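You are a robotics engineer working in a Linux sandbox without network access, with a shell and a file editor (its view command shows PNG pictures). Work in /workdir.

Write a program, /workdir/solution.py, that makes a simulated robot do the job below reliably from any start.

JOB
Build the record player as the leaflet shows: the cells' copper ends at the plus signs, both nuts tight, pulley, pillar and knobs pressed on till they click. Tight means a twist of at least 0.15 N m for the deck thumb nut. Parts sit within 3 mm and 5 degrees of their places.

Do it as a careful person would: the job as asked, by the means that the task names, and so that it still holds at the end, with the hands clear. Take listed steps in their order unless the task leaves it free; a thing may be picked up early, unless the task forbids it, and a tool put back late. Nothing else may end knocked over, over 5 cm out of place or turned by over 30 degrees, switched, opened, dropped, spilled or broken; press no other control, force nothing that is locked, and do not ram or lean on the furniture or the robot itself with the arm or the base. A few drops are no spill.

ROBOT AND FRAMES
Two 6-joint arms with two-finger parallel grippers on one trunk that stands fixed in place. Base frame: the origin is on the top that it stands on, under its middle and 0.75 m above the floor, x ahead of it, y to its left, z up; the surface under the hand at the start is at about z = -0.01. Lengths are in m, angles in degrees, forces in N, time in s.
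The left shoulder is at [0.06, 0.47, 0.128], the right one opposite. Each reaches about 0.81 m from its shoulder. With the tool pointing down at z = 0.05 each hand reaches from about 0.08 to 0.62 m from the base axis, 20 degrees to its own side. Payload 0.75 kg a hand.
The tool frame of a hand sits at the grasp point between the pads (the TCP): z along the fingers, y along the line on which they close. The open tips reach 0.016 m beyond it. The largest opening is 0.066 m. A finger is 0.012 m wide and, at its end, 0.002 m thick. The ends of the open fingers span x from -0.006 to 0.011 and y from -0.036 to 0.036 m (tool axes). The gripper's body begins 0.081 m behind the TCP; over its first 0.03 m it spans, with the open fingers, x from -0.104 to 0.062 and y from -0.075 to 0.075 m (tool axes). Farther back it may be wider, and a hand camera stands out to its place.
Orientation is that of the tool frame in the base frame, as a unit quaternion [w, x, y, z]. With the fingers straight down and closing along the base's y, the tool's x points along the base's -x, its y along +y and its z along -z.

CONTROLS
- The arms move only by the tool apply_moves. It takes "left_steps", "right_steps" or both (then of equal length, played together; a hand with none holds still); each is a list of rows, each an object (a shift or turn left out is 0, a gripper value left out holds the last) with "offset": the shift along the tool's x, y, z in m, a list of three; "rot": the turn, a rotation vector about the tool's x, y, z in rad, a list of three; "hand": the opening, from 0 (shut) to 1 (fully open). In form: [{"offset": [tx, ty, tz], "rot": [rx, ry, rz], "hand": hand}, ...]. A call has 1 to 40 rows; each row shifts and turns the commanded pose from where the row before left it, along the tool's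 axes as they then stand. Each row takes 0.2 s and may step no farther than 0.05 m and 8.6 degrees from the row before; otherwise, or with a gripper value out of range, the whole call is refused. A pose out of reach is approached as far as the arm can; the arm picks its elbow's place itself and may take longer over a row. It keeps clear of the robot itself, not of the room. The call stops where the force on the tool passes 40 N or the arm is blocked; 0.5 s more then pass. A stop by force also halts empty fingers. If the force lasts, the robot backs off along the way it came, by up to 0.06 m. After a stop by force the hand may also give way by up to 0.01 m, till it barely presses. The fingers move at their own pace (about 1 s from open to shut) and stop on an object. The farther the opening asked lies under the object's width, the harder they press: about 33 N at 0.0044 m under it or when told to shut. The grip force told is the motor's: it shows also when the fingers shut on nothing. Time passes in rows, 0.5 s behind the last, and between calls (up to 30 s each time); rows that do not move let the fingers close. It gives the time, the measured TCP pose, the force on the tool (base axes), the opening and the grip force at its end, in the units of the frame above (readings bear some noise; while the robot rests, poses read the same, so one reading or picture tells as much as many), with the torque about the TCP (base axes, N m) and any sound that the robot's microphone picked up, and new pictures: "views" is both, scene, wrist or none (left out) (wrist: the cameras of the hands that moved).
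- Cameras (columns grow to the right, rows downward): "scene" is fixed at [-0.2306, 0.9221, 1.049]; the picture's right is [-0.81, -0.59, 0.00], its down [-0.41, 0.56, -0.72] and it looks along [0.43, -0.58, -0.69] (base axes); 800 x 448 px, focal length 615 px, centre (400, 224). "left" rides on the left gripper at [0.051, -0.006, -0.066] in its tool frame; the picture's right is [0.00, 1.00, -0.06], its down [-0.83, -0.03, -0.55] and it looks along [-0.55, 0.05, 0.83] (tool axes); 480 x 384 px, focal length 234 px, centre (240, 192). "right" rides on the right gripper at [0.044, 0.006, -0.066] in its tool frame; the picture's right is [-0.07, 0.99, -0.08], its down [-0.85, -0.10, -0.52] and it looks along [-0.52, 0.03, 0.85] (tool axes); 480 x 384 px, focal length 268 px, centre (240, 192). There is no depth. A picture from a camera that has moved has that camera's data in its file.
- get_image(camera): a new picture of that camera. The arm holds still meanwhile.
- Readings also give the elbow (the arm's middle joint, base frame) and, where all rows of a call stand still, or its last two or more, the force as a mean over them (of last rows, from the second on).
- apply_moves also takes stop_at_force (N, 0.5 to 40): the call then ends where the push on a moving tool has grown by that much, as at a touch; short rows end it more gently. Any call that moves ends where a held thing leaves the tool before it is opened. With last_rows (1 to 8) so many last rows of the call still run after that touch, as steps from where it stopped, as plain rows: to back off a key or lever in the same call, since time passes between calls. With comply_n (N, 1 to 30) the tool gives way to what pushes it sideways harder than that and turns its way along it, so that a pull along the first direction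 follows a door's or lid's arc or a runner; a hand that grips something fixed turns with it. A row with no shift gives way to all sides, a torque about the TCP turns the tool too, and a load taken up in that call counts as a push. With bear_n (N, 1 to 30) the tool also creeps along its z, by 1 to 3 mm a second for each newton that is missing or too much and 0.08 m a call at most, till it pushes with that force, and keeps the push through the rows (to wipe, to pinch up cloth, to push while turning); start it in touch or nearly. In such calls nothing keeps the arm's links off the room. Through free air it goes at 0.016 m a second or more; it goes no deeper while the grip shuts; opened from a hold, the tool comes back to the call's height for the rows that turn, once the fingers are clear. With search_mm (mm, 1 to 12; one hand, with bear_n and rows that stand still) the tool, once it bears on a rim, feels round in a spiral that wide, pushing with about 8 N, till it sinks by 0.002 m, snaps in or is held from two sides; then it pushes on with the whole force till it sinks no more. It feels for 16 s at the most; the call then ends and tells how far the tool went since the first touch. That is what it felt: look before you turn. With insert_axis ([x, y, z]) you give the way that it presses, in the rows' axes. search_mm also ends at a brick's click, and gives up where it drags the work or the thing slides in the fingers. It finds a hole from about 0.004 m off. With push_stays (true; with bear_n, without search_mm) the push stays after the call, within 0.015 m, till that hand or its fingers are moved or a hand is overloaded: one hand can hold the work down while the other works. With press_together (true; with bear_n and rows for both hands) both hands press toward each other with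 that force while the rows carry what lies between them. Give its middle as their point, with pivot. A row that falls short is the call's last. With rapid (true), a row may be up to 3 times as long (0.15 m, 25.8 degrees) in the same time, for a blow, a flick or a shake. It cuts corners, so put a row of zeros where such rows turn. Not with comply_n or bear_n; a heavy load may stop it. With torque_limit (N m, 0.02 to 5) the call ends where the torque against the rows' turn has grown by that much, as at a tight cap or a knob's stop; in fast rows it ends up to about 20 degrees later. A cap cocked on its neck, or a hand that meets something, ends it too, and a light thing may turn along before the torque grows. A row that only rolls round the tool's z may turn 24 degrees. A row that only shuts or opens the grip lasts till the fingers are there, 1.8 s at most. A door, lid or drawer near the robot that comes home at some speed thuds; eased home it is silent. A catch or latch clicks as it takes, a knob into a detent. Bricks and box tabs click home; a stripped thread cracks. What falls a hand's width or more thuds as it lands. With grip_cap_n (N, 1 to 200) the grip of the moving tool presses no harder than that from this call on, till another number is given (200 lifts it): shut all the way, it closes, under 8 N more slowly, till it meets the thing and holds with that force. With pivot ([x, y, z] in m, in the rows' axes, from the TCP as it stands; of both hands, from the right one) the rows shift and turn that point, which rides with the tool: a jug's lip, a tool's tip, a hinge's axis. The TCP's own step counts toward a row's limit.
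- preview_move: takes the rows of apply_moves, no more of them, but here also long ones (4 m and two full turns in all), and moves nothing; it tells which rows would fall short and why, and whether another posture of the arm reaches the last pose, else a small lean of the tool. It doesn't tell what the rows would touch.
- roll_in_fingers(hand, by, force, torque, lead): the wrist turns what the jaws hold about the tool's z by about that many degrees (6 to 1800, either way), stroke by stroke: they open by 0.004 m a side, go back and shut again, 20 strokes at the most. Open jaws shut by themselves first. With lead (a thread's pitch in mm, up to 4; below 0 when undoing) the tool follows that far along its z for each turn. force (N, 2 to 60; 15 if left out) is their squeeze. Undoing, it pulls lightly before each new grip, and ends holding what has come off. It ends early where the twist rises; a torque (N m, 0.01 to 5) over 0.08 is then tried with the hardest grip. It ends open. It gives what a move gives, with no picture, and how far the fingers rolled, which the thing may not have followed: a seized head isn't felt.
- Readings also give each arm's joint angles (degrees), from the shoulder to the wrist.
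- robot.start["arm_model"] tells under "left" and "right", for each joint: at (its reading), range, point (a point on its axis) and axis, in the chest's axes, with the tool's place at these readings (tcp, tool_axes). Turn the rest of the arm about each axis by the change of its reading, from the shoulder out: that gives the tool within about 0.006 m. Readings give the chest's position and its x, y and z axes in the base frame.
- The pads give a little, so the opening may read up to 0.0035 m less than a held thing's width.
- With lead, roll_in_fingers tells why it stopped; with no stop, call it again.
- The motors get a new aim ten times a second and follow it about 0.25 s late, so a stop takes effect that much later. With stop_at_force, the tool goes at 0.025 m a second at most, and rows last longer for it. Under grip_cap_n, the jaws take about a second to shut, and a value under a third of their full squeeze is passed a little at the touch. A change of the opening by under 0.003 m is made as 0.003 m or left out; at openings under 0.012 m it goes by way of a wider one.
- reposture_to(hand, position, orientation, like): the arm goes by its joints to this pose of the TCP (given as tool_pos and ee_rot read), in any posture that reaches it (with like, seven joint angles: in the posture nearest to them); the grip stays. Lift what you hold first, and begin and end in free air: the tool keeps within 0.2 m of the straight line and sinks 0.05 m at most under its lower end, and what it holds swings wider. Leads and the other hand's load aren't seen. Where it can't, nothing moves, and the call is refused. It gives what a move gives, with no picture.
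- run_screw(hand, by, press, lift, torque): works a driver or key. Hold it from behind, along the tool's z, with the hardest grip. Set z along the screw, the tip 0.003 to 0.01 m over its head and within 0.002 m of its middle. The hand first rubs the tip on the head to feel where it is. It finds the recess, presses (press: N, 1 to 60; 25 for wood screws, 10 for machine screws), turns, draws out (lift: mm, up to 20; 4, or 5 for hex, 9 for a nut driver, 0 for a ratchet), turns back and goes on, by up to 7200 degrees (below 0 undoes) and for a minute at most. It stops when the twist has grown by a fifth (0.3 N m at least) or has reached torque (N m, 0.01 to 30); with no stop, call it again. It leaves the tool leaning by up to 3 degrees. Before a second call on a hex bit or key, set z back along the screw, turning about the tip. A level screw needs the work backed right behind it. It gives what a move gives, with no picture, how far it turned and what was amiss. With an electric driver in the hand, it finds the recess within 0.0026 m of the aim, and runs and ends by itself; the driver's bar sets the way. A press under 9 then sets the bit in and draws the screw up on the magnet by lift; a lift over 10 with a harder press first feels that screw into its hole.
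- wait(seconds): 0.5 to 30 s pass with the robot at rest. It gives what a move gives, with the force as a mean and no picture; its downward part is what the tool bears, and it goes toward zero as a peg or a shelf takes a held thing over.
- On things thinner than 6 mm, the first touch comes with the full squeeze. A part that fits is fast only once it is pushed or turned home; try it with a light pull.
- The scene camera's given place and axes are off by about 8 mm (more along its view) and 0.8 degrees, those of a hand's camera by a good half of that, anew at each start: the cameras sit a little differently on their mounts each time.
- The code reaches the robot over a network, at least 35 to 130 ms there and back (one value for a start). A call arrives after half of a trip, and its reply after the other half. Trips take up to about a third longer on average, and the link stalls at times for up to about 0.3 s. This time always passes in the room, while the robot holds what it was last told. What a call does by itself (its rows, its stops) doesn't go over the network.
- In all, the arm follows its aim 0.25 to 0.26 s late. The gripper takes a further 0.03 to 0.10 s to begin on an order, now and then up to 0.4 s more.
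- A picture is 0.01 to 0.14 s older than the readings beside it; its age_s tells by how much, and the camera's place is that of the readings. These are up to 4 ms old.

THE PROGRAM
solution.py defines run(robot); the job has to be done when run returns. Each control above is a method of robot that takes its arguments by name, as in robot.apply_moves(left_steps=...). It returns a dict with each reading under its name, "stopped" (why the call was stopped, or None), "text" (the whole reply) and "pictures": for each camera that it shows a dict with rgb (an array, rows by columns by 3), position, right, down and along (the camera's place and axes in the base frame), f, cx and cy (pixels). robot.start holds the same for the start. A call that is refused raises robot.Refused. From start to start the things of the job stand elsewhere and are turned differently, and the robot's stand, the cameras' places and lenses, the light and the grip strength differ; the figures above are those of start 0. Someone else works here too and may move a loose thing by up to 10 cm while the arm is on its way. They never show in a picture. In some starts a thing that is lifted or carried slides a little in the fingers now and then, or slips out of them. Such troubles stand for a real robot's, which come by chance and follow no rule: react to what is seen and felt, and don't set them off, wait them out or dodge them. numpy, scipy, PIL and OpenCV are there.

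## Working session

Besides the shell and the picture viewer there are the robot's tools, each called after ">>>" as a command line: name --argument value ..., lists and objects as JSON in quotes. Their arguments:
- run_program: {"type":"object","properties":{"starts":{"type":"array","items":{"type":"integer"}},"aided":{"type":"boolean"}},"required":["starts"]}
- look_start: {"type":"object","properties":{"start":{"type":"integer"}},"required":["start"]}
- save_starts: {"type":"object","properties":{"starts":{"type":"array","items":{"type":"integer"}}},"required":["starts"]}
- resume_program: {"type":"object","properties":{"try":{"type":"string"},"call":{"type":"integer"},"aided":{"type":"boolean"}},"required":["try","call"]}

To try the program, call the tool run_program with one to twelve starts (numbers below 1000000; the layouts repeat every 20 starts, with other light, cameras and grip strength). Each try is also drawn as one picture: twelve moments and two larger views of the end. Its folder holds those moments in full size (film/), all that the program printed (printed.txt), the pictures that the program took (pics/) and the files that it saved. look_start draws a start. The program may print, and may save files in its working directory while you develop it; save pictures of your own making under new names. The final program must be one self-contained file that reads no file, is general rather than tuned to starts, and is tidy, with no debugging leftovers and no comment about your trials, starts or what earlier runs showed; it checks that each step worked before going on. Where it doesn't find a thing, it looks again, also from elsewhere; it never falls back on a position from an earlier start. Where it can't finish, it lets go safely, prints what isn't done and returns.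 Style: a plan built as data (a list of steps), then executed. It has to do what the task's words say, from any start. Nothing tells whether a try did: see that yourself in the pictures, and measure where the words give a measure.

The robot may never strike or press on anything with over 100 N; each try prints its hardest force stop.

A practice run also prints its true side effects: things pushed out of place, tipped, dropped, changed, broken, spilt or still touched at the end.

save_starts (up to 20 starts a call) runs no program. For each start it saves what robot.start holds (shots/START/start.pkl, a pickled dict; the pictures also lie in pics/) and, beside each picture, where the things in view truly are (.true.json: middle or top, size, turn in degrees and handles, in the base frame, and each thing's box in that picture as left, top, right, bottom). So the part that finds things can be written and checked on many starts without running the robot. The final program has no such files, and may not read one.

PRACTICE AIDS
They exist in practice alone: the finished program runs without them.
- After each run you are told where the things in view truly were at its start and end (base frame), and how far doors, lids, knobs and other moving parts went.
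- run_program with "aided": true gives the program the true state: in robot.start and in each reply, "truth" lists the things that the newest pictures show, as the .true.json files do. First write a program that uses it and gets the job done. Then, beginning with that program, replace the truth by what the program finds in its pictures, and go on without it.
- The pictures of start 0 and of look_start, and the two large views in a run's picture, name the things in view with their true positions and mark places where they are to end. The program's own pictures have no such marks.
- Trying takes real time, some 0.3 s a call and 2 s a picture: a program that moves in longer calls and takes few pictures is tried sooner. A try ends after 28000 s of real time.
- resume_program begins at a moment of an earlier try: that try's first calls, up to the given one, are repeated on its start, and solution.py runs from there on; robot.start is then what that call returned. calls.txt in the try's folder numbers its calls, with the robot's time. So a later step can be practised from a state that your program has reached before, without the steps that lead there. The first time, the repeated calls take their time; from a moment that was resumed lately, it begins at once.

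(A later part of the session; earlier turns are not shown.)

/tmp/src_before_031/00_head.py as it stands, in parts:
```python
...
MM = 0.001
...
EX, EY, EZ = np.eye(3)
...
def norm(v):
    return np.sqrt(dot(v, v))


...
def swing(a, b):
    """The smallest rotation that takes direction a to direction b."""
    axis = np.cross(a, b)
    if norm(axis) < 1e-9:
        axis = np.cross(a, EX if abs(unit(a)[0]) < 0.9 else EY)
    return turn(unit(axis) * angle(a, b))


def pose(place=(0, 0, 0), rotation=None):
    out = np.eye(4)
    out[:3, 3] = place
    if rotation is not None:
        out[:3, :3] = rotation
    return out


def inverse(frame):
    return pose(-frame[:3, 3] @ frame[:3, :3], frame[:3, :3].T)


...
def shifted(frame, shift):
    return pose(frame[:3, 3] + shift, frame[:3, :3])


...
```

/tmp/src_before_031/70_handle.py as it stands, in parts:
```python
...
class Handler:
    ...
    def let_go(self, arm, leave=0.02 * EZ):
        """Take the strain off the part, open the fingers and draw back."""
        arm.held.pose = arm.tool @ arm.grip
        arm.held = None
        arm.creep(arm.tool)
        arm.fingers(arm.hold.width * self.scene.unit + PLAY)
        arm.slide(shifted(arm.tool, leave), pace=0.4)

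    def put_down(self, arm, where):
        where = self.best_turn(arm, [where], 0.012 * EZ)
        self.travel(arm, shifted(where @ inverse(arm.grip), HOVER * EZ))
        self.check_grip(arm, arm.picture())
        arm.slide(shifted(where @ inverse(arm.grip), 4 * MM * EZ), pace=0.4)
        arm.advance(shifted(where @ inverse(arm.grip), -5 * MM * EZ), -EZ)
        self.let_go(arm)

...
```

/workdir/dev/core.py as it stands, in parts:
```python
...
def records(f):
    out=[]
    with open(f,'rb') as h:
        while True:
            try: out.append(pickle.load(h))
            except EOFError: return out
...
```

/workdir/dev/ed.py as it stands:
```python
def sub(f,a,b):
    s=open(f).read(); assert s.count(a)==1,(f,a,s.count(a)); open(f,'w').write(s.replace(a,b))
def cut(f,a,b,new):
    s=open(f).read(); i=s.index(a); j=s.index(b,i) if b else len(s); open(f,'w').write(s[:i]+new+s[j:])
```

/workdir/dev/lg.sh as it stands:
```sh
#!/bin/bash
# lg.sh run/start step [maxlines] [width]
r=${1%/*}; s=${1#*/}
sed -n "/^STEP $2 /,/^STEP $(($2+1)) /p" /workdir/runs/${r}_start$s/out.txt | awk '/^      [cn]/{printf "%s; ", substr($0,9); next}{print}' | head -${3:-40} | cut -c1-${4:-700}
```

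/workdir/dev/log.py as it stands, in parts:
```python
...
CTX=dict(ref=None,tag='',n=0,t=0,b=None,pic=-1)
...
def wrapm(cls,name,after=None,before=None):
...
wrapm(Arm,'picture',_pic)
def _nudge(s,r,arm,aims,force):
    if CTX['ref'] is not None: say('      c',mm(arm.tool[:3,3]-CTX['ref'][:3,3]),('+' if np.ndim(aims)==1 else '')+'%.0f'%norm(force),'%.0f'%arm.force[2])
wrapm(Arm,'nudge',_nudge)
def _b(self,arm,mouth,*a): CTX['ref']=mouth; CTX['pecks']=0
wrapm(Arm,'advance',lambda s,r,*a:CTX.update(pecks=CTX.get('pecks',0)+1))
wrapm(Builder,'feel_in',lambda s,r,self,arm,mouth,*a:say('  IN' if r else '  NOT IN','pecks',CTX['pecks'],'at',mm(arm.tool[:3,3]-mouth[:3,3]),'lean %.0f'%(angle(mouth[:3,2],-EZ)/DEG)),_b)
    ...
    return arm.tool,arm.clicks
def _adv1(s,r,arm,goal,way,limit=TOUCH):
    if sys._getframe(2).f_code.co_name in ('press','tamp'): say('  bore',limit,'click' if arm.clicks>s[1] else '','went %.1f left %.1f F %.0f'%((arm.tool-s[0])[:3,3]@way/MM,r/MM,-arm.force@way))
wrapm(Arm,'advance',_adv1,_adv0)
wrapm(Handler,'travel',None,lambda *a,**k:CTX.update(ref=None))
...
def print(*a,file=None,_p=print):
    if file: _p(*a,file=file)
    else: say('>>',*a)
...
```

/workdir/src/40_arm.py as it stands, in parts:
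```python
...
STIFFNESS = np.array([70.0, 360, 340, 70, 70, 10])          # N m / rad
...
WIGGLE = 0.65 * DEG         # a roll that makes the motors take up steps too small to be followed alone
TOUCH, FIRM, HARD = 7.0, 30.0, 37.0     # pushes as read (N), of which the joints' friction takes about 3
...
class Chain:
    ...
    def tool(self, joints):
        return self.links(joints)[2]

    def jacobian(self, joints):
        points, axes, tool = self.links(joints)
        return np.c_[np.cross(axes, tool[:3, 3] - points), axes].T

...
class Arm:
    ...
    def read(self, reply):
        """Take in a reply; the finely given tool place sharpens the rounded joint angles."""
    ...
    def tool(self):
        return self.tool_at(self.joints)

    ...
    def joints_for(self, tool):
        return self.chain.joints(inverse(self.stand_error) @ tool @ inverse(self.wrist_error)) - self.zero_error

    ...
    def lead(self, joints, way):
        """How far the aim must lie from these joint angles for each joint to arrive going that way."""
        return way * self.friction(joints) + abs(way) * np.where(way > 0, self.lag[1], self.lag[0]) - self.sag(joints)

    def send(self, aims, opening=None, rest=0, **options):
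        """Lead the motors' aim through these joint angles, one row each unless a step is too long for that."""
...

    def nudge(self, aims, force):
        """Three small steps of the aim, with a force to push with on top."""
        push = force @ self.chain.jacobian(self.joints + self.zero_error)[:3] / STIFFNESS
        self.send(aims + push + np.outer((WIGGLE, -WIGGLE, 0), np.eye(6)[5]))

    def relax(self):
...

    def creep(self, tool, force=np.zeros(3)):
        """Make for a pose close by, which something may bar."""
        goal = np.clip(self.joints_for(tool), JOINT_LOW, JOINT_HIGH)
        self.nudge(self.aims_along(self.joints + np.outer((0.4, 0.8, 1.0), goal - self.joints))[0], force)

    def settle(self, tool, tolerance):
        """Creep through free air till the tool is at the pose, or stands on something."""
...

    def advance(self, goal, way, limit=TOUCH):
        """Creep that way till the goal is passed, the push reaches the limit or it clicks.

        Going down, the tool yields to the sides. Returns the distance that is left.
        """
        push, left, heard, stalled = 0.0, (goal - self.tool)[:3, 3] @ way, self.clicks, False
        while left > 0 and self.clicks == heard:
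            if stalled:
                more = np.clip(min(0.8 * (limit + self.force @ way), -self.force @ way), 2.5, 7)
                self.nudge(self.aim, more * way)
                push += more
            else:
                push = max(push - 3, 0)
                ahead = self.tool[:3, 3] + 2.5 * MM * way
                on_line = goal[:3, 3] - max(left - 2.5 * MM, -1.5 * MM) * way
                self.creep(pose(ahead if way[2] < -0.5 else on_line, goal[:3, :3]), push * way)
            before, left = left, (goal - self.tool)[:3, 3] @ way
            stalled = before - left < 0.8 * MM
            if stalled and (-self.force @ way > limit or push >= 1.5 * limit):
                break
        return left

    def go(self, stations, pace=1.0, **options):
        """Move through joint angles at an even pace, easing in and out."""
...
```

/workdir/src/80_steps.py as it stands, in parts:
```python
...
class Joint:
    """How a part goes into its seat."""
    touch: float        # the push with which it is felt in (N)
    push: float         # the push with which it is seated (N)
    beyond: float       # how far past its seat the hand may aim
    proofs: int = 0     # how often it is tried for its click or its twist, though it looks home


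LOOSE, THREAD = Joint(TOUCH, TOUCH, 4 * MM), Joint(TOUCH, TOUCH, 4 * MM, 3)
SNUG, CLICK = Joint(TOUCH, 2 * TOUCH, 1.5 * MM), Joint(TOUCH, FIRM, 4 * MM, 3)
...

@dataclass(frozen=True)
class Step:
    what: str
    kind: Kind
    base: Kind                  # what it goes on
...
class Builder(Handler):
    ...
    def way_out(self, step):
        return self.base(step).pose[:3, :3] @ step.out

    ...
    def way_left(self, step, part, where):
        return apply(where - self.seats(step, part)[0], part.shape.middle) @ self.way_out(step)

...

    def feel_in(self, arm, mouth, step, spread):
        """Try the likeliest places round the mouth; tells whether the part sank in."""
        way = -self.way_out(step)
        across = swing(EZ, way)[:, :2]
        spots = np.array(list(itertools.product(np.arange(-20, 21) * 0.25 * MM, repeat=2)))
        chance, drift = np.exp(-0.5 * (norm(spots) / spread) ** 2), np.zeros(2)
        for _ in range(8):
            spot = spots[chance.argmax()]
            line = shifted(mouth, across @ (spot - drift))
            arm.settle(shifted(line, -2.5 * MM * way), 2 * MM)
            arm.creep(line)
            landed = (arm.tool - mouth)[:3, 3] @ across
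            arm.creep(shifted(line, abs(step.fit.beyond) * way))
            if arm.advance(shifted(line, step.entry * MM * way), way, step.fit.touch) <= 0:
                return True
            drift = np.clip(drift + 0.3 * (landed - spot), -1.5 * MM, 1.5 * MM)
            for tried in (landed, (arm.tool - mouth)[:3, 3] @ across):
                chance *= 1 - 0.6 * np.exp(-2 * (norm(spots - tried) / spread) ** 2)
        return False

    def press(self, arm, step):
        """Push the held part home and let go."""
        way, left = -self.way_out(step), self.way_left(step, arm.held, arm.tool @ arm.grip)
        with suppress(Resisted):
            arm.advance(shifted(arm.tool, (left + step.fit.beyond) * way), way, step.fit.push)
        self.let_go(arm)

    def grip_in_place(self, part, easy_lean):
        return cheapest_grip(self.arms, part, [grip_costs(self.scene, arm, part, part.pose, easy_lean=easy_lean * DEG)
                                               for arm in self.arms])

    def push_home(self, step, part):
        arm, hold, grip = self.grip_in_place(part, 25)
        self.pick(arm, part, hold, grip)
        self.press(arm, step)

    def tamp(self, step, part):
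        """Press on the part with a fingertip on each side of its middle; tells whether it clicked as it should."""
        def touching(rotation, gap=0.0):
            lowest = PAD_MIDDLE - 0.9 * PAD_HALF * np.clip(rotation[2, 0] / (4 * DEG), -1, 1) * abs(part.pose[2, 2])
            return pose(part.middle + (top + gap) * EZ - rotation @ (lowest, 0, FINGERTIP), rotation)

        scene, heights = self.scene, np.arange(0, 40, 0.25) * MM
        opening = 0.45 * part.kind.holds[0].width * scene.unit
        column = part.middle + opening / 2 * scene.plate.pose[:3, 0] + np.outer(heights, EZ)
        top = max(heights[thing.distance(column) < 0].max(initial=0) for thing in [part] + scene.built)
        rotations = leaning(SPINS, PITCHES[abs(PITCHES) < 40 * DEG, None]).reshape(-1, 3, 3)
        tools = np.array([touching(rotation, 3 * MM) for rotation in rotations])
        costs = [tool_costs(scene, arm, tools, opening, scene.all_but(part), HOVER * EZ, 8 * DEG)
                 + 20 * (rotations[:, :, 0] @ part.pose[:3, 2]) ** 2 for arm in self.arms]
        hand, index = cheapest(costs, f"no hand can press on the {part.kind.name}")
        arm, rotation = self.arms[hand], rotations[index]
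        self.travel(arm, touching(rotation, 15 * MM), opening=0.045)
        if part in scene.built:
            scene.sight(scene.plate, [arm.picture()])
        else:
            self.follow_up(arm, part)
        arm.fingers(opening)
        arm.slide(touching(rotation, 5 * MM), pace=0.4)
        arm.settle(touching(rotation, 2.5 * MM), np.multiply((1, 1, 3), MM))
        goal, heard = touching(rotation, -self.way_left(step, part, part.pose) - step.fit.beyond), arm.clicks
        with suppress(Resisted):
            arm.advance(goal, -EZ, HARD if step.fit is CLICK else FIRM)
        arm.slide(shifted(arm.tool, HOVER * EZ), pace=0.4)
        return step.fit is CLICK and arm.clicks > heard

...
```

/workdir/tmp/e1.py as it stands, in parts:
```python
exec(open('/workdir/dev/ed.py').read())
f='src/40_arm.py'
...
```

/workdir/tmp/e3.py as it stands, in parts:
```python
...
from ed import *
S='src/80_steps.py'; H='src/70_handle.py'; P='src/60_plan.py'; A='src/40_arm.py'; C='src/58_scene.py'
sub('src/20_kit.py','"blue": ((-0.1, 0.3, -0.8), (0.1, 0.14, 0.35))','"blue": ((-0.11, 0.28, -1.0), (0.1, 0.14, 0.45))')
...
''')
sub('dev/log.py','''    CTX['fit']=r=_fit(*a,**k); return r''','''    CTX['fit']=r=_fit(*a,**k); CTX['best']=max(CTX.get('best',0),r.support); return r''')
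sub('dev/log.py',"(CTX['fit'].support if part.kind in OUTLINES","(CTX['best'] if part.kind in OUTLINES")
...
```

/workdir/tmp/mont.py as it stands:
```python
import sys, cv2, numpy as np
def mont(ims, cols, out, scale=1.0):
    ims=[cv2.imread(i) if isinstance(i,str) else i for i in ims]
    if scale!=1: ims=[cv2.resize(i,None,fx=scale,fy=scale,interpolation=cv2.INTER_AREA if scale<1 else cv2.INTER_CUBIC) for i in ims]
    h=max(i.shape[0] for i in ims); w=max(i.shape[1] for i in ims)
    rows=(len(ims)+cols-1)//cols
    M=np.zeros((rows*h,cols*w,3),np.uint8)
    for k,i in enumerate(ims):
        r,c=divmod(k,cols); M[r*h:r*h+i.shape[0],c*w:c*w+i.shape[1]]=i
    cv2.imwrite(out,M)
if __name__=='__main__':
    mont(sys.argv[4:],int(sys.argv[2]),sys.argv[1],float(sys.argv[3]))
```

```bash
cd /workdir && python3 - <<'E'
exec(open('dev/ed.py').read())
f='src/40_arm.py'
sub(f,'''    def nudge(self, aims, force):
        """Three small steps of the aim, with a force to push with on top."""
        push = force @ self.chain.jacobian(self.joints + self.zero_error)[:3] / STIFFNESS
        self.send(aims + push + np.outer((WIGGLE, -WIGGLE, 0), np.eye(6)[5]))
''','''    def nudge(self, aims, push=0.0):
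        """Three small steps of the aim, with a downward push on top."""
        bend = -push * self.chain.jacobian(self.joints + self.zero_error)[2] / STIFFNESS
        self.send(aims + bend + np.outer((WIGGLE, -WIGGLE, 0), np.eye(6)[5]))
''')
sub(f,'def creep(self, tool, force=np.zeros(3)):','def creep(self, tool, push=0.0):')
sub(f,'goal - self.joints))[0], force)','goal - self.joints))[0], push)')
cut(f,'    def advance','    def go(','''    def lower(self, goal, limit=TOUCH):
        """Creep down to the goal's height, yielding to the sides, unless the push reaches the limit or it clicks.

        Returns the distance that is left.
        """
        push, left, heard, stalled = 0.0, (self.tool - goal)[2, 3], self.clicks, False
        while left > 0 and self.clicks == heard:
            if stalled:
                more = np.clip(min(0.8 * (limit - self.force[2]), self.force[2]), 2.5, 7)
                self.nudge(self.aim, more)
                push += more
            else:
                push = max(push - 3, 0)
                self.creep(pose(self.tool[:3, 3] - 2.5 * MM * EZ, goal[:3, :3]), push)
            before, left = left, (self.tool - goal)[2, 3]
            stalled = before - left < 0.8 * MM
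            if stalled and (self.force[2] > limit or push >= 1.5 * limit):
                break
        return left

    def glide(self, goal, way):
        """Go that way along the line to the goal, uncorrected so that no joint turns back, unless the tool is held up.

        Returns the distance that is left.
        """
        left = (goal - self.tool)[:3, 3] @ way
        marks = np.linspace(left, 0, 1 + max(round(left / (2.5 * MM)), 0))
        for start, end in zip(marks, marks[1:]):
            path = self.joints_for(np.array([shifted(goal, -mark * way) for mark in np.linspace(start, end, 4)]))
            self.nudge([joints + self.lead(joints, np.sign(path[-1] - path[0])) for joints in path[1:]])
            left = (goal - self.tool)[:3, 3] @ way
            if left - end > 4 * MM:
                break
        return left

''')
f='src/70_handle.py'
sub(f,'arm.advance(shifted(where @ inverse(arm.grip), -5 * MM * EZ), -EZ)','arm.lower(shifted(where @ inverse(arm.grip), -5 * MM * EZ))')
f='src/80_steps.py'
sub(f,'''    touch: float        # the push with which it is felt in (N)
''','')
cut(f,'LOOSE, THREAD = ','\n\n@dataclass(frozen=True)\nclass Step','''LOOSE, THREAD = Joint(TOUCH, 4 * MM), Joint(TOUCH, 4 * MM, 3)
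SNUG, CLICK = Joint(2 * TOUCH, 1.5 * MM), Joint(FIRM, 4 * MM, 3)
SIDEWAYS = Joint(0, 0)
''')
cut(f,'    def feel_in','    def grip_in_place','''    def feel_in(self, arm, mouth, step, spread):
        """Try the likeliest places round the mouth; tells whether the part went in."""
        across, attempt = swing(EZ, self.way_out(step))[:, :2], self.run_up if step.fit is SIDEWAYS else self.peck
        spots = np.array(list(itertools.product(np.arange(-20, 21) * 0.25 * MM, repeat=2)))
        chance, drift = np.exp(-0.5 * (norm(spots) / spread) ** 2), np.zeros(2)
        for _ in range(8):
            spot = spots[chance.argmax()]
            landing, went_in = attempt(arm, shifted(mouth, across @ (spot - drift)), step)
            if went_in:
                return True
            landed, ended = ((tool - mouth)[:3, 3] @ across for tool in (landing, arm.tool))
            drift = np.clip(drift + 0.3 * (landed - spot), -2 * MM, 2 * MM)
            for tried in (landed, ended):
                chance *= 1 - 0.6 * np.exp(-2 * (norm(spots - tried) / spread) ** 2)
        return False

    def peck(self, arm, mouth, step):
        """Lower the part lightly; returns the tool's pose as it landed, and whether it sank in."""
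        arm.settle(shifted(mouth, 2.5 * MM * EZ), 2 * MM)
        arm.creep(mouth)
        landing = arm.tool
        arm.creep(shifted(mouth, -step.fit.beyond * EZ))
        return landing, arm.lower(shifted(mouth, -step.entry * MM * EZ)) <= 0

    def run_up(self, arm, mouth, step):
        """Slide the part on from the side; returns the tool's pose as it arrived, and whether it went on."""
        out, unit_length = self.way_out(step), self.scene.unit
        arm.glide(shifted(mouth, 7 * MM * out), out)
        arm.glide(shifted(mouth, 1.5 * MM * out), -out)
        landing = arm.tool
        left = arm.glide(shifted(mouth, -step.depth * unit_length * out), -out)
        return landing, left < (step.depth - step.entry) * unit_length

    def press(self, arm, step):
        """Push the held part home and let go."""
        way, left = -self.way_out(step), self.way_left(step, arm.held, arm.tool @ arm.grip)
        goal = shifted(arm.tool, (left + step.fit.beyond) * way)
        with suppress(Resisted):
            arm.glide(goal, way) if step.fit is SIDEWAYS else arm.lower(goal, step.fit.push)
        self.let_go(arm)

''')
sub(f,'arm.advance(goal, -EZ, HARD if','arm.lower(goal, HARD if')
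f='dev/log.py'
sub(f,'def _nudge(s,r,arm,aims,force):','def _nudge(s,r,arm,aims,force=0):')
sub(f,"'%.0f'%norm(force)","'%.0f'%force")
sub(f,"wrapm(Arm,'advance',lambda s,r,*a:CTX.update(pecks=CTX.get('pecks',0)+1))","for _n in ('peck','run_up'): wrapm(Builder,_n,lambda s,r,*a:CTX.update(pecks=CTX.get('pecks',0)+1))")
sub(f,"def _adv1(s,r,arm,goal,way,limit=TOUCH):","def _adv1(s,r,arm,goal,limit=TOUCH,way=-EZ):")
sub(f,"wrapm(Arm,'advance',_adv1,_adv0)","wrapm(Arm,'lower',_adv1,_adv0)")
E
grep -n "advance\|fit.touch" src/*.py; cat dev/t_mock.py; python3 dev/brief.py 029 | cut -c1-900
```

```text
exec(open('/workdir/dev/core.py').read()); exec(open('/workdir/dev/harness.py').read())
def send(s,aims,opening=None,rest=0,**k):
    if len(aims): s.aim=np.array(aims[-1]); s.joints=s.aim+s.sag(s.aim)
    if opening is not None: s.opening=opening or 0.06
    s.torque=np.array([0,0,.5]) if len(aims)==1 and not k else s.torque
Arm.send=send; Arm.confirm_aim=lambda s:0; Arm.picture=lambda s:None; Arm.shut_on=lambda s,w:setattr(s,'opening',w) or True
Handler.follow_up=lambda *a:0; Handler.check_grip=lambda *a:0; Scene.sight=lambda *a,**k:True; Scene.measure=lambda *a:True
_t=Builder.tamp
def tamp(s,st,p): _t(s,st,p); return True
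Builder.tamp=tamp
_p=Builder.press
def press(s,arm,st):
    p=arm.held; r=_p(s,arm,st); p.pose=shifted(s.seats(st,p)[0],(0 if st.fit is LOOSE else .005)*EZ); return r
Builder.press=press
st=int(sys.argv[1]); b=Builder(FakeRobot(st)); b.scene=restore(b.arms,pickle.load(open(f'/workdir/tmp/scene{st}.pkl','rb')))
for s in PLAN[:6]+PLAN[7:]: t=time.time(); b.carry_out(s); print(s.what,'%.0f'%(time.time()-t),end='; ')
b.arms[0].pops.append(b.arms[1].tool[:3,3]); b.mend()
[40] 5:T.05,T.26 | 6:T.08,T.06,T.08,T.28 | 7:pill 0.37 mv0 t90#116,pickr46,p5 | 11:pickl37,p3 | 12:put | 13:put | 14:p6,END 1215 t 1875.7 cpu 194
[45] 1:the held thing left the tool,!stopped in row 8 (right hand): the held thing left the tool; the comma,FAIL motor 0.07#49,seek True [-46.7 -44.8 -0.4]#53,pickr14 | 2:!the fingers missed the cell | 5:p3,T.04,T.02,T.03,T.03,T.25 | 6:p5,T.08,T.07,T.07,T.07,T.26,deck 0.73 mv5 t0#135 | 14:pickr14,END 1412 t 1971.1 cpu 193
[47] 2:the held thing left the tool,!stopped in row 8 (left hand): the held thing left the tool; the comman | 5:T.05,T.04,T.06,T.27,deck 0.75 mv4 t0#95 | 6:T.06,T.03,T.05,T.05,T.06,T.25 | 7:pill 0.37 mv0 t0#118 | 8:pull 0.72 mv6 t0#128 | 14:END 1270 t 1869.5 cpu 191
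[48] 5:p5,T.02,T.28 | 6:!the nut is not where it was,FAIL nut 0.01#101,seek True [-45.5 34.8 -0.4]#105,p4,T.02,T.06,T.07,T.09,T.06,T.28,deck 0.64 mv6 t0#127 | 14:END 1211 t 1874.6 cpu 198
[49] 1:moto 0.36 mv0 t0#49 | 5:T.07,T.05,T.27 | 6:p3,T.10,T.08,T.10,T.10,T.08,T.26 | 8:p5 | 9:!out of the right arm's reach,!out of the right arm's reach,seek True [0.6 1.2 1.0]#141,!out of the right arm's reach,!out of the right arm's reach,seek True [-0.0 -0.2 0.1]#154,!out of the right arm's reach,!out of the right arm's reach,seek True [-0.1 -0.3 0.7]#167,!out of the right arm's reach,!out of the right arm's reach,seek True [0.1 1.0 0.1]#179,!out of the right arm's reach,!out of the right arm's reach,seek True [-0.4 0.2 0.4]#192,!out of the right arm's reach,!out of the right arm's reach,seek True [0.9 1.0 0.5]#204,!out of the right arm's reach,!out of the right arm's reach,!the knob would not go home. Not done: first knob pressed on; second kn,END 1305 t 2165.1 cpu 261
[50] 1:p5 | 5:T.06,T.26 | 6:T.03,T.04,T.05,T.27 | 9:put,pickl45 | 13:FAIL tone 0.22#164,seek arm True [-0.8 7.1 -1.0]#168,tone 0.56 mv0 t5#170,pickr12 | 14:END 1196 t 1876.7 cpu 263
[53] 5:T.04,T.05,T.26 | 6:T.06,T.07,T.26 | 13:tone 0.57 mv2 t7#156 | 14:pickr14,pickr14,END 1098 t 1679.0 cpu 174
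[55] 4:p4 | 5:T.03,T.27 | 6:T.10,T.09,T.10,T.09,T.04,T.00,T.26,deck 0.74 mv11 t0#114 | 7:pickr45 | 9:knob 0.28 mv0 t0#126,pickr37 | 10:knob 0.33 mv0 t0#131 | 12:p4 | 14:END 1282 t 1812.3 cpu 188
[57] 3:cell 0.70 mv3 t109#61 | 5:T.05,T.28 | 6:T.08,T.28 | 14:heard: pop,NOTIN,NOTIN,NOTIN,!the counterweight did not find its seat,put,p5,heard: snap,END 1301 t 2075.9 cpu 182
[58] 0:spea 0.29 mv1 t56#37,put | 2:cell 0.72 mv0 t72#55 | 3:put | 4:pickl37 | 5:T.07,T.05,T.05,T.30 | 6:p3,T.03,T.02,T.05,T.26 | 8:NOTIN | 9:put,pickr45,p3 | 10:put | 14:put,END 1333 t 2067.7 cpu 228
```

```bash
cd /workdir && bash dev/lg.sh 029/50 13 40 260; bash dev/lg.sh 029/53 13 40 200 | tail -8;  bash dev/lg.sh 029/53 14 40 200 | tail -16; bash dev/lg.sh 029/45 2 8 200; python3 dev/show.py 4 380 029/50:163:tone 029/50:164:tone 029/50:169:tone 029/50:170:tone
```

```text
STEP 13 tone arm on the pillar and in its rest call 1084 t 1642.1 real 3260
  measure tone arm  0.53 moved [-0.6 0.2 -0.4] tilt 0 pic 159
    follow [0.9 -0.2 0.1] 0.50 pic 160
  picked right lean 13 off [-2.9 -0.0 -0.6] w 16.3/17.7 32N
    grip moved [-0.4 0.0 -0.0] [0.0 0.5 0.2] pic 161
    sight deck 0.78 [0.1 -0.4 -0.1]
    grip moved [-0.1 -0.0 -0.0] [-0.0 -0.3 0.0] pic 162
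    sight deck 0.72 [-0.5 0.1 0.1]
[0.9 -0.0 1.7] 0 -4; [1.2 0.5 2.0] 0 1; [1.0 0.5 -3.9] 0 3; [1.0 0.8 -5.2] 0 3;   IN pecks 1 at [1.0 0.8 -5.2] lean 15
[1.1 0.6 -7.4] 0 3; [1.3 0.5 -10.4] 0 1; [1.2 0.7 -12.1] 0 -2; [1.3 0.6 -14.6] 0 7; [1.4 0.6 -14.6] 0 10; [1.4 0.6 -14.7] 0 6;     sight deck 0.72 [0.8 -0.1 -0.1]
  measure tone arm FAILED 0.22 moved [0.0 0.0 0.0] tilt 2 pic 164
  find_again tone arm True moved [-0.8 7.1 -1.0] pic 168
    sight deck 0.73 [-0.2 0.6 0.6]
  measure tone arm  0.56 moved [0.2 0.0 0.0] tilt 5 pic 170
    follow [-0.4 -0.3 -0.1] 0.34 pic 171
  picked right lean 12 off [-0.2 0.0 0.7] w 16.5/17.7 32N
    grip moved [-0.4 0.2 -0.1] [0.2 0.8 0.3] pic 172
    sight deck 0.84 [0.2 -0.6 -0.9]
    grip moved [-0.1 0.2 -0.0] [0.1 0.3 -0.3] pic 173
    sight deck 0.65 [-0.9 0.3 0.4]
[0.1 -0.3 1.8] 0 0; [-0.4 0.2 0.4] 0 9; [-0.3 0.3 0.4] 0 5; [-0.1 0.4 0.5] 0 -1; [0.7 0.2 -1.8] +3 1; [1.3 -0.0 -2.3] 0 2; [1.0 -0.1 -5.4] +3 2;   IN pecks 1 at [1.0 -0.1 -5.4] lean 10
[0.9 -0.0 -9.2] 0 2; [1.1 0.2 -11.9] 0 4; [1.2 0.7 -14.2] 0 6; [1.3 0.5 -14.4] 0 8; [1.2 0.6 -14.4] 0 5;     sight deck 0.69 [0.6 -0.0 0.3]
  measure tone arm  0.59 moved [-0.3 -1.1 1.0] tilt 1 pic 175
  rise -0.2
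  truth tone arm [107.7 13.2 76.3] tilt 0 yaw -84.0 case [0.419, 0.005] -84.0
>> Done: tone arm on the pillar and in its rest
STEP 14 counterweight on the tone arm call 1162 t 1813.4 real 3531
    sight deck 0.72 [-0.5 0.3 0.1]
[-0.1 0.5 2.3] 0 -0; [0.4 -0.2 -0.4] 0 0; [0.7 -0.2 -5.3] 0 3;   IN pecks 1 at [0.7 -0.2 -5.3] lean 22
[0.7 -0.0 -10.4] 0 3; [1.0 -0.2 -14.3] 0 2; [1.7 0.4 -14.4] 0 8; [1.8 0.5 -14.4] 0 6;     sight deck 0.69 [0.6 -0.3 -0.3]
  measure tone arm  0.53 moved [-0.9 -0.4 1.4] tilt 1 pic 161
  rise 0.7
  truth tone arm [107.3 15.7 76.3] tilt 0 yaw -78.0 case [0.405, -0.017] -78.0
>> Done: tone arm on the pillar and in its rest
STEP 14 counterweight on the tone arm call 1035 t 1571.1 real 3111
  rise 2.0
  truth counterweight [108.3 78.9 76.3] tilt 8 yaw 102.0 case [0.405, -0.017] -78.0
    follow [0.1 -0.4 0.0] 0.17 pic 169
  picked right lean 14 off [0.8 0.0 -0.3] w 16.3/17.7 33N
[-0.3 0.2 0.1] 0 0; [-0.2 0.3 -0.1] 0 1;     sight deck 0.82 [-0.2 0.0 0.2]
  measure counterweight  0.61 moved [-0.2 0.2 0.3] tilt 90 pic 171
  rise 2.0
  truth counterweight [108.3 78.9 76.3] tilt 11 yaw 102.0 case [0.405, -0.017] -78.0
    follow [0.3 -0.1 0.1] 0.18 pic 172
  picked right lean 14 off [-0.2 0.0 -0.0] w 15.3/17.7 32N
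[-1.2 -0.1 -0.1] 0 0; [-0.6 0.0 -0.2] 0 1;     sight deck 0.80 [0.0 0.1 -0.0]
  measure counterweight  0.61 moved [-0.0 0.1 0.2] tilt 90 pic 174
  rise 1.0
  truth counterweight [107.1 78.1 76.3] tilt 24 yaw 104.0 case [0.405, -0.017] -78.0
>> Done: counterweight on the tone arm
END 1098 t 1679.0 cpu 174
STEP 2 first cell, copper end at the plus sign call 177 t 400.0 real 201
  measure cell  0.77 moved [-0.5 0.0 0.1] tilt 90 pic 62
    follow [0.7 -0.2 0.1] 0.71 pic 63
>> first cell, copper end at the plus sign: the fingers missed the cell; looking again
  measure case  0.71 moved [-0.3 0.1 0.2] tilt 0 pic 65
  measure cell  0.74 moved [0.4 0.0 -0.1] tilt 90 pic 67
    follow [-1.0 -0.0 0.3] 0.23 pic 68
  picked left lean 14 off [-0.6 0.0 1.2] w 23.8/25.1 31N
```

View /workdir/tmp/a.png

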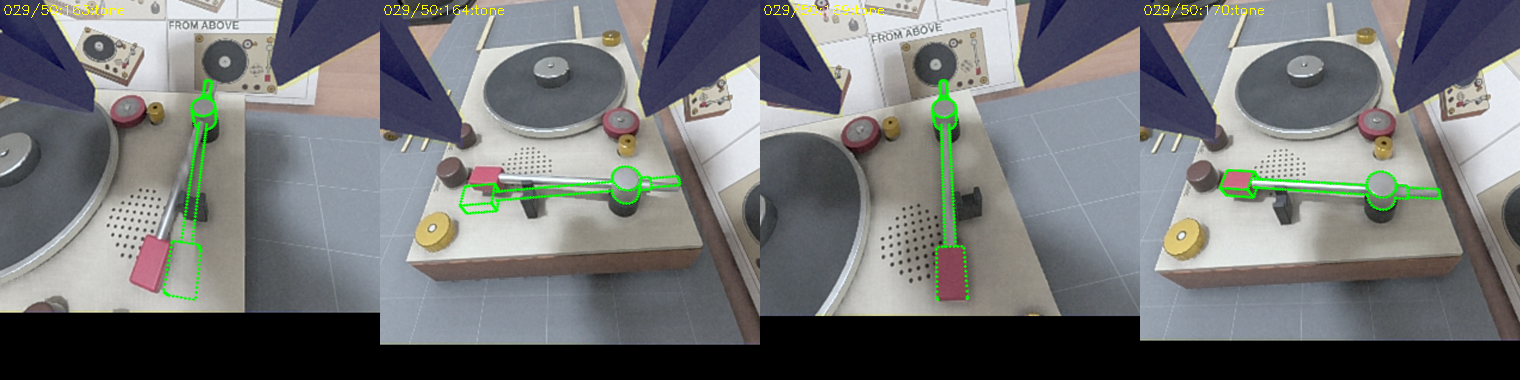

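```bash
cd /workdir && cat > /tmp/n.py <<'E'
exec(open('/workdir/dev/core.py').read())
M=records('/workdir/runs/029_start45/moves.pkl')
for i,m in enumerate(M[:160]):
    if m[9].get('opening')==0: print(i,m[0],[(round(x[7]/MM,1),x[8],np.round(x[5])) for x in M[i-1:i+3]])
E
python3 /tmp/n.py; python3 dev/show.py 4 380 029/45:61:cell 029/45:63 029/45:66:cell 029/45:68; cat src/58_scene.py
```

```text
46 right [(60.1, 0.0, array([ 0., -0.,  2.])), (48.2, 31.1, array([ 0., -1.,  3.])), (48.2, 31.0, array([1., 1., 3.])), (48.2, 30.4, array([0., 1., 2.]))]
67 right [(38.9, 0.0, array([ 0., -0.,  4.])), (27.7, 31.7, array([-0.,  0.,  3.])), (0.0, 24.2, array([-0.,  1.,  0.])), (9.9, 0.0, array([-1., -1., -0.]))]
85 right [(38.9, 0.1, array([1., 2., 3.])), (27.5, 30.8, array([-0.,  2.,  3.])), (27.5, 31.1, array([1., 1., 3.])), (27.5, 31.4, array([ 1., -0.,  2.]))]
107 left [(35.0, 0.1, array([-1.,  2.,  2.])), (27.7, 30.7, array([ 3., -8.,  5.])), (27.7, 30.6, array([  4., -12.,   6.])), (37.8, 0.0, array([ 3., -8.,  2.]))]
120 left [(34.8, 0.0, array([  4., -12.,  -2.])), (23.8, 31.4, array([  4., -13.,  -0.])), (23.8, 30.8, array([ 1., -1.,  2.])), (23.8, 31.0, array([ 2., -2.,  2.]))]
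# ---------------------------------------------------------------------------
# The scene: what is known of the workplace
# ---------------------------------------------------------------------------

CROSS = np.c_[SQUARE, np.zeros(4)]
LEAST_SCORE = 0.27
OUTLINES = {CASE: (137, 97, RIM), DECK: (140, 100, 0), BOARD: (*BOARD_HALF, 0)}     # half sizes and height


def find_plate(kind, views, height, scales):
    """The case, deck or board by its outline, which lies at this height; and its scale."""
    *half, top = OUTLINES[kind]
    found = []
    for (outline, scale), yaw in itertools.product(rectangles(views, height, half, scales, 2), (0, np.pi)):
        where = outline @ pose(-top * scale * MM * EZ, turn(yaw * EZ))
        near = nearest_views(views, apply(where, kind.build(Shape(scale)).edges[::10, :3]), 12)
        for reaches in ((10, 6), (5, 3), (3, 2)):
            fit = fit_shape(kind.build(Shape(scale)), near, where, trusting(where, 0.01, (0.01, 0.01, 0.05)), reaches,
                            slack=0.5 * MM)
            where, scale = fit.pose, scale * (1 + np.clip(fit.stretch, -0.03, 0.03) * (len(scales) > 1))
        found.append((fit.support, where, scale))
    support, where, scale = max(found, key=lambda option: option[0])
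    if support < 0.33:
        raise Trouble(f"the {kind.name} was not found")
    return Thing(kind, kind.build(Shape(scale)), where), scale


def find_leaflet(points, case):
    """The leaflet's easel as a box behind the plane that holds most of the points above the case's height."""
    points = points[(points[:, 2] > case.pose[2, 3] + 0.07) & (norm(points - case.middle) < 0.5)]
    if len(points) < 50:
        raise Trouble("the leaflet was not found")
    a, b, c = points[np.random.default_rng(0).integers(len(points), size=(3, 400))]
    normals = unit(np.cross(b - a, c - a))
    on_plane = (abs(points @ normals.T - dot(normals, a)) < 4 * MM) & (norm(normals) > 0.5)
    points = points[on_plane[:, on_plane.sum(0).argmax()]]
    normal = np.linalg.svd(points - points.mean(0), full_matrices=False)[2][2]
    normal *= np.sign(normal @ (case.middle - points[0]))
    across = unit(np.cross(EZ, normal))
    where = pose(points.mean(0), np.transpose([across, np.cross(normal, across), normal]))
    low, high = np.percentile(apply(inverse(where), points)[:, 0] / MM, (1, 99)) + (-40, 40)
    return Thing(None, Shape().solid(((low + high) / 2, 50, -100), ((high - low) / 2, 300, 100)), where)


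def robot_body(arms):
    shape = Shape().solid((0, 0, 50), (52, 52, 60), is_round=True).solid((-15, 0, 400), (40, 40, 400), is_round=True)
    for x, y, _ in (arm.chain.shoulder / MM for arm in arms):
        shape.solid((x - 45, y, -10), (155, 109, 10)).solid((x - 125, y, 0), (60, 55, 60))
        shape.solid((x, y, 0), (105, 105, 11), is_round=True).solid((x, y, 120), (68, 68, 120), is_round=True)
    return Thing(None, shape, np.eye(4))


class Scene:
    """Built from a survey of the workplace, which also calibrates the arms."""

    def __init__(self, arms, views):
        calibration = Calibration(arms, views)
        calibration.on_features()
        self.case, scale = find_plate(CASE, views, 0.05, (0.92, 0.96, 1.0, 1.04))
        foot = self.case.pose[2, 3]
        self.deck = find_plate(DECK, views, foot + 12 * MM, (scale,))[0]
        self.board = find_plate(BOARD, views, foot, (scale,))[0]
        plates = self.case, self.deck, self.board
        for reach in (5, 3, 2, 2):
            scale *= 1 + calibration.on_things(plates, reach)
            for plate in plates:
                plate.shape = plate.kind.build(Shape(scale))
        self.unit = scale * MM
        self.shapes = {kind: kind.build(Shape(scale, max(2.0, kind.mark[3] / 20))) for kind in KINDS}
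        self.table = self.board.pose[2, 3] - BOARD_THICKNESS * self.unit
        self.fixtures = [self.board, find_leaflet(calibration.points(), self.case), robot_body(arms)]
        self.parts, self.built = [self.case, self.deck], [self.case]
        points = (GRID + self.ground(GRID)[..., None] * EZ)[::3, ::3].reshape(-1, 3)
        self.palette = Palette(views, points[abs(points[:, 2] - self.board.pose[2, 3]) < MM], points)
        self.outlooks = {view.arm: view.seen_from(view.tool) for view in views}
        self.clutter = abs(level_edges(views, self.ground(GRID)))

    @property
    def plate(self):
        """What shows best where the player stands."""
        return self.deck if self.deck in self.built else self.case

    def move(self, thing, where):
        """Give a thing a new pose; all that is built goes with its plate."""
        change = where @ np.linalg.inv(thing.pose)
        for part in self.built if thing is self.plate else [thing]:
            part.pose = change @ part.pose

    def ground(self, points):
        """The height of what lies under these points."""
        height = np.full(np.shape(points)[:-1], self.table)
        for thing, half, top in ((self.board, BOARD_HALF, 0), (self.case, (132, 92), FLOOR), (self.deck, (140, 100), 0)):
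            inside = (abs(apply(inverse(thing.pose), points)[..., :2]) < np.multiply(half, self.unit)).all(-1)
            height = np.where(inside, np.maximum(height, thing.pose[2, 3] + top * self.unit), height)
        return height

    def floors(self, place, others):
        """The heights at which a part may rest at this place: on the ground, or on one of the large things."""
        floors = self.ground(place + CROSS * 8 * MM)
        below = place - np.outer(np.arange(0, 50, 2), MM * EZ)
        raised = any(other.kind in (CASE, DECK, PLATTER) and other.distance(below).min() < 0 for other in others)
        return np.r_[floors, floors.max() + raised * np.array([5, 10, 15]) * self.unit]

    def all_but(self, part):
        return [other for other in self.parts if other is not part]

    def around(self, point, *apart_from):
        """The things that may hide something at this point."""
        return [part for part in self.parts if part not in apart_from and part.distance(point[None])[0] < 0.05]

    def candidates(self, kind, views, allowed, count):
        """Scored poses at which the views may show a part of this kind."""
        found = []
        views[0].arm.keep_link()
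        for place in likely_places(kind, self.unit / MM, views, self.palette, self.ground(GRID), allowed, count):
            others = self.around(place)
            clear = [view for view in views if not any(other.hides([place], view.pose[:3, 3])[0] for other in others)]
            near = nearest_views(clear, place + CROSS * kind.mark[3] * MM, 5)
            if near:
                floors = self.floors(place, others)
                found.append(recognise(kind, self.shapes[kind], near, self.palette, place, floors, others))
        return found

    def discover(self, wanted, views, near=(0, 0, 0), within=np.inf):
        """Add to the parts those of the wanted kinds that the views show; returns them."""
        points = GRID + (self.ground(GRID)[..., None] + 10 * MM) * EZ
        allowed = norm((GRID - near)[..., :2]) < within
        for thing in self.fixtures + self.parts:
            allowed &= thing.kind is PLATTER or thing.distance(points) > 0
        options = [(score, Thing(kind, self.shapes[kind], where)) for kind in dict.fromkeys(wanted) for score, where in
                   self.candidates(kind, views, allowed, 3 + 2 * sum(other.paint == kind.paint for other in wanted))]
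        wanted, found = list(wanted), []
        for score, thing in sorted(options, key=lambda option: -option[0]):
            skin = apply(thing.pose, thing.shape.skin[:, :3])
            apart = all(np.mean(part.distance(skin) < -1.5 * MM) < 0.08 and part.distance(thing.middle[None])[0] > 0
                        for part in self.parts if {part.kind, thing.kind} != {PILLAR, STAND})
            if score > LEAST_SCORE and thing.kind in wanted and apart:
                wanted.remove(thing.kind)
                found.append(thing)
                self.parts.append(thing)
        return found

    def measure(self, part, views, expected=()):
        """Refine the pose of a part from close views; tells whether it is still there."""
        others = self.around(part.middle, part)
        if part.kind in OUTLINES:
            spin = np.radians([0.02, 0.02, 2] if part in self.built else 1.5)
            starts = [part.pose, *expected] + [shifted(part.pose, shift) for shift in 10 * MM * CROSS]
            fit = max((fit_shape(part.shape, views, where, trusting(where, 3 * MM, spin), (12, 8, 5, 3, 2), others,
                                 0.5 * MM) for where in starts), key=lambda fit: fit.support)
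            score, where = 0.65 * fit.support, fit.pose
        else:
            mark = apply(part.pose, np.multiply(part.kind.mark[:3], self.unit))
            score, where = recognise(part.kind, part.shape, views, self.palette, mark, self.floors(mark, others),
                                     others, [part.pose, *expected])
            if part.kind is KNOB:
                where = bore_at_foot(part.shape, views, where)
        if score > LEAST_SCORE:
            self.move(part, where)
        return score > LEAST_SCORE

    def sight(self, thing, views):
        """Correct the pose of something built, as one hand sees it from close by; tells whether it shows."""
        arm, (height, tilt) = views[0].arm, (1.5, 0.02) if thing is self.plate else (0.2, 0.2)
        others = [other for other in self.around(arm.tool[:3, 3] - 0.03 * EZ) + self.built
                  if other not in (thing, arm.held)]
        if arm.held:
            others.append(Thing(None, arm.held.shape, views[0].tool @ arm.grip))
        trust = trusting(thing.pose, np.multiply((1.5, 1.5, height), MM), np.radians([tilt, tilt, 0.3]))
        fit = fit_shape(thing.shape, views, thing.pose, trust, (7, 5, 3, 2), set(others), 0.3 * MM * (len(views) > 1))
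        if fit.support > 0.25:
            self.move(thing, fit.pose)
        return fit.support > 0.25

    def find_again(self, part, views, near=(0, 0, 0), within=np.inf):
        """Give a part that has moved its new pose; tells whether the views show it."""
        known = self.parts
        self.parts = [other for other in known if other is not part]
        try:
            if part.kind in OUTLINES:
                height = part.pose[2, 3] + OUTLINES[part.kind][2] * self.unit
                found = find_plate(part.kind, views, height, (self.unit / MM,))[:1]
            else:
                found = self.discover([part.kind], views, near, within)
        except Trouble:
            found = []
        self.parts = known
        if found:
            self.move(part, found[0].pose)
        return bool(found)

    def clearance(self, tools, spheres, things):
        """The least gap between spheres that ride with each tool pose and the fixtures or these things."""
        centres = spheres[:, :3] @ np.swapaxes(tools[:, :3, :3], 1, 2) + tools[:, None, :3, 3]
        gap = centres[..., 2] - self.table
        for thing in self.fixtures + things:
            gap = np.minimum(gap, thing.distance(centres))
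        return gap - spheres[:, 3]
```

View /workdir/tmp/a.png

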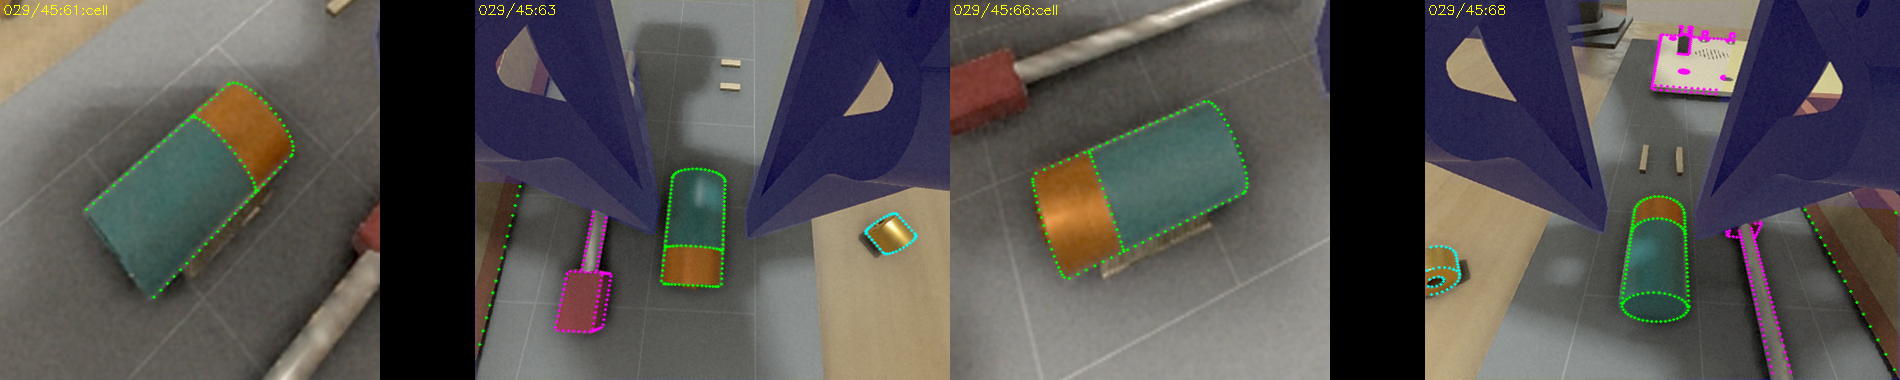

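```bash
cd /workdir && ls && wc -l src/*.py && cat dev/build.sh
```

```text
body.py
dev
full.py
pics
runs
shots
solution.py
src
start0
tmp
xlib.py
    94 src/00_head.py
   186 src/10_shape.py
   173 src/20_kit.py
   148 src/30_vision.py
   340 src/40_arm.py
   152 src/50_calibrate.py
   221 src/55_find.py
   198 src/58_scene.py
   206 src/60_plan.py
   171 src/70_handle.py
   358 src/80_steps.py
  2247 total
cd /workdir; python3 - "$@" <<'PY'
import glob,sys
open('solution.py','w').write('\n\n\n'.join(open(f).read().strip('\n') for f in sorted(glob.glob('src/*.py'))+sys.argv[1:])+'\n')
PY
```

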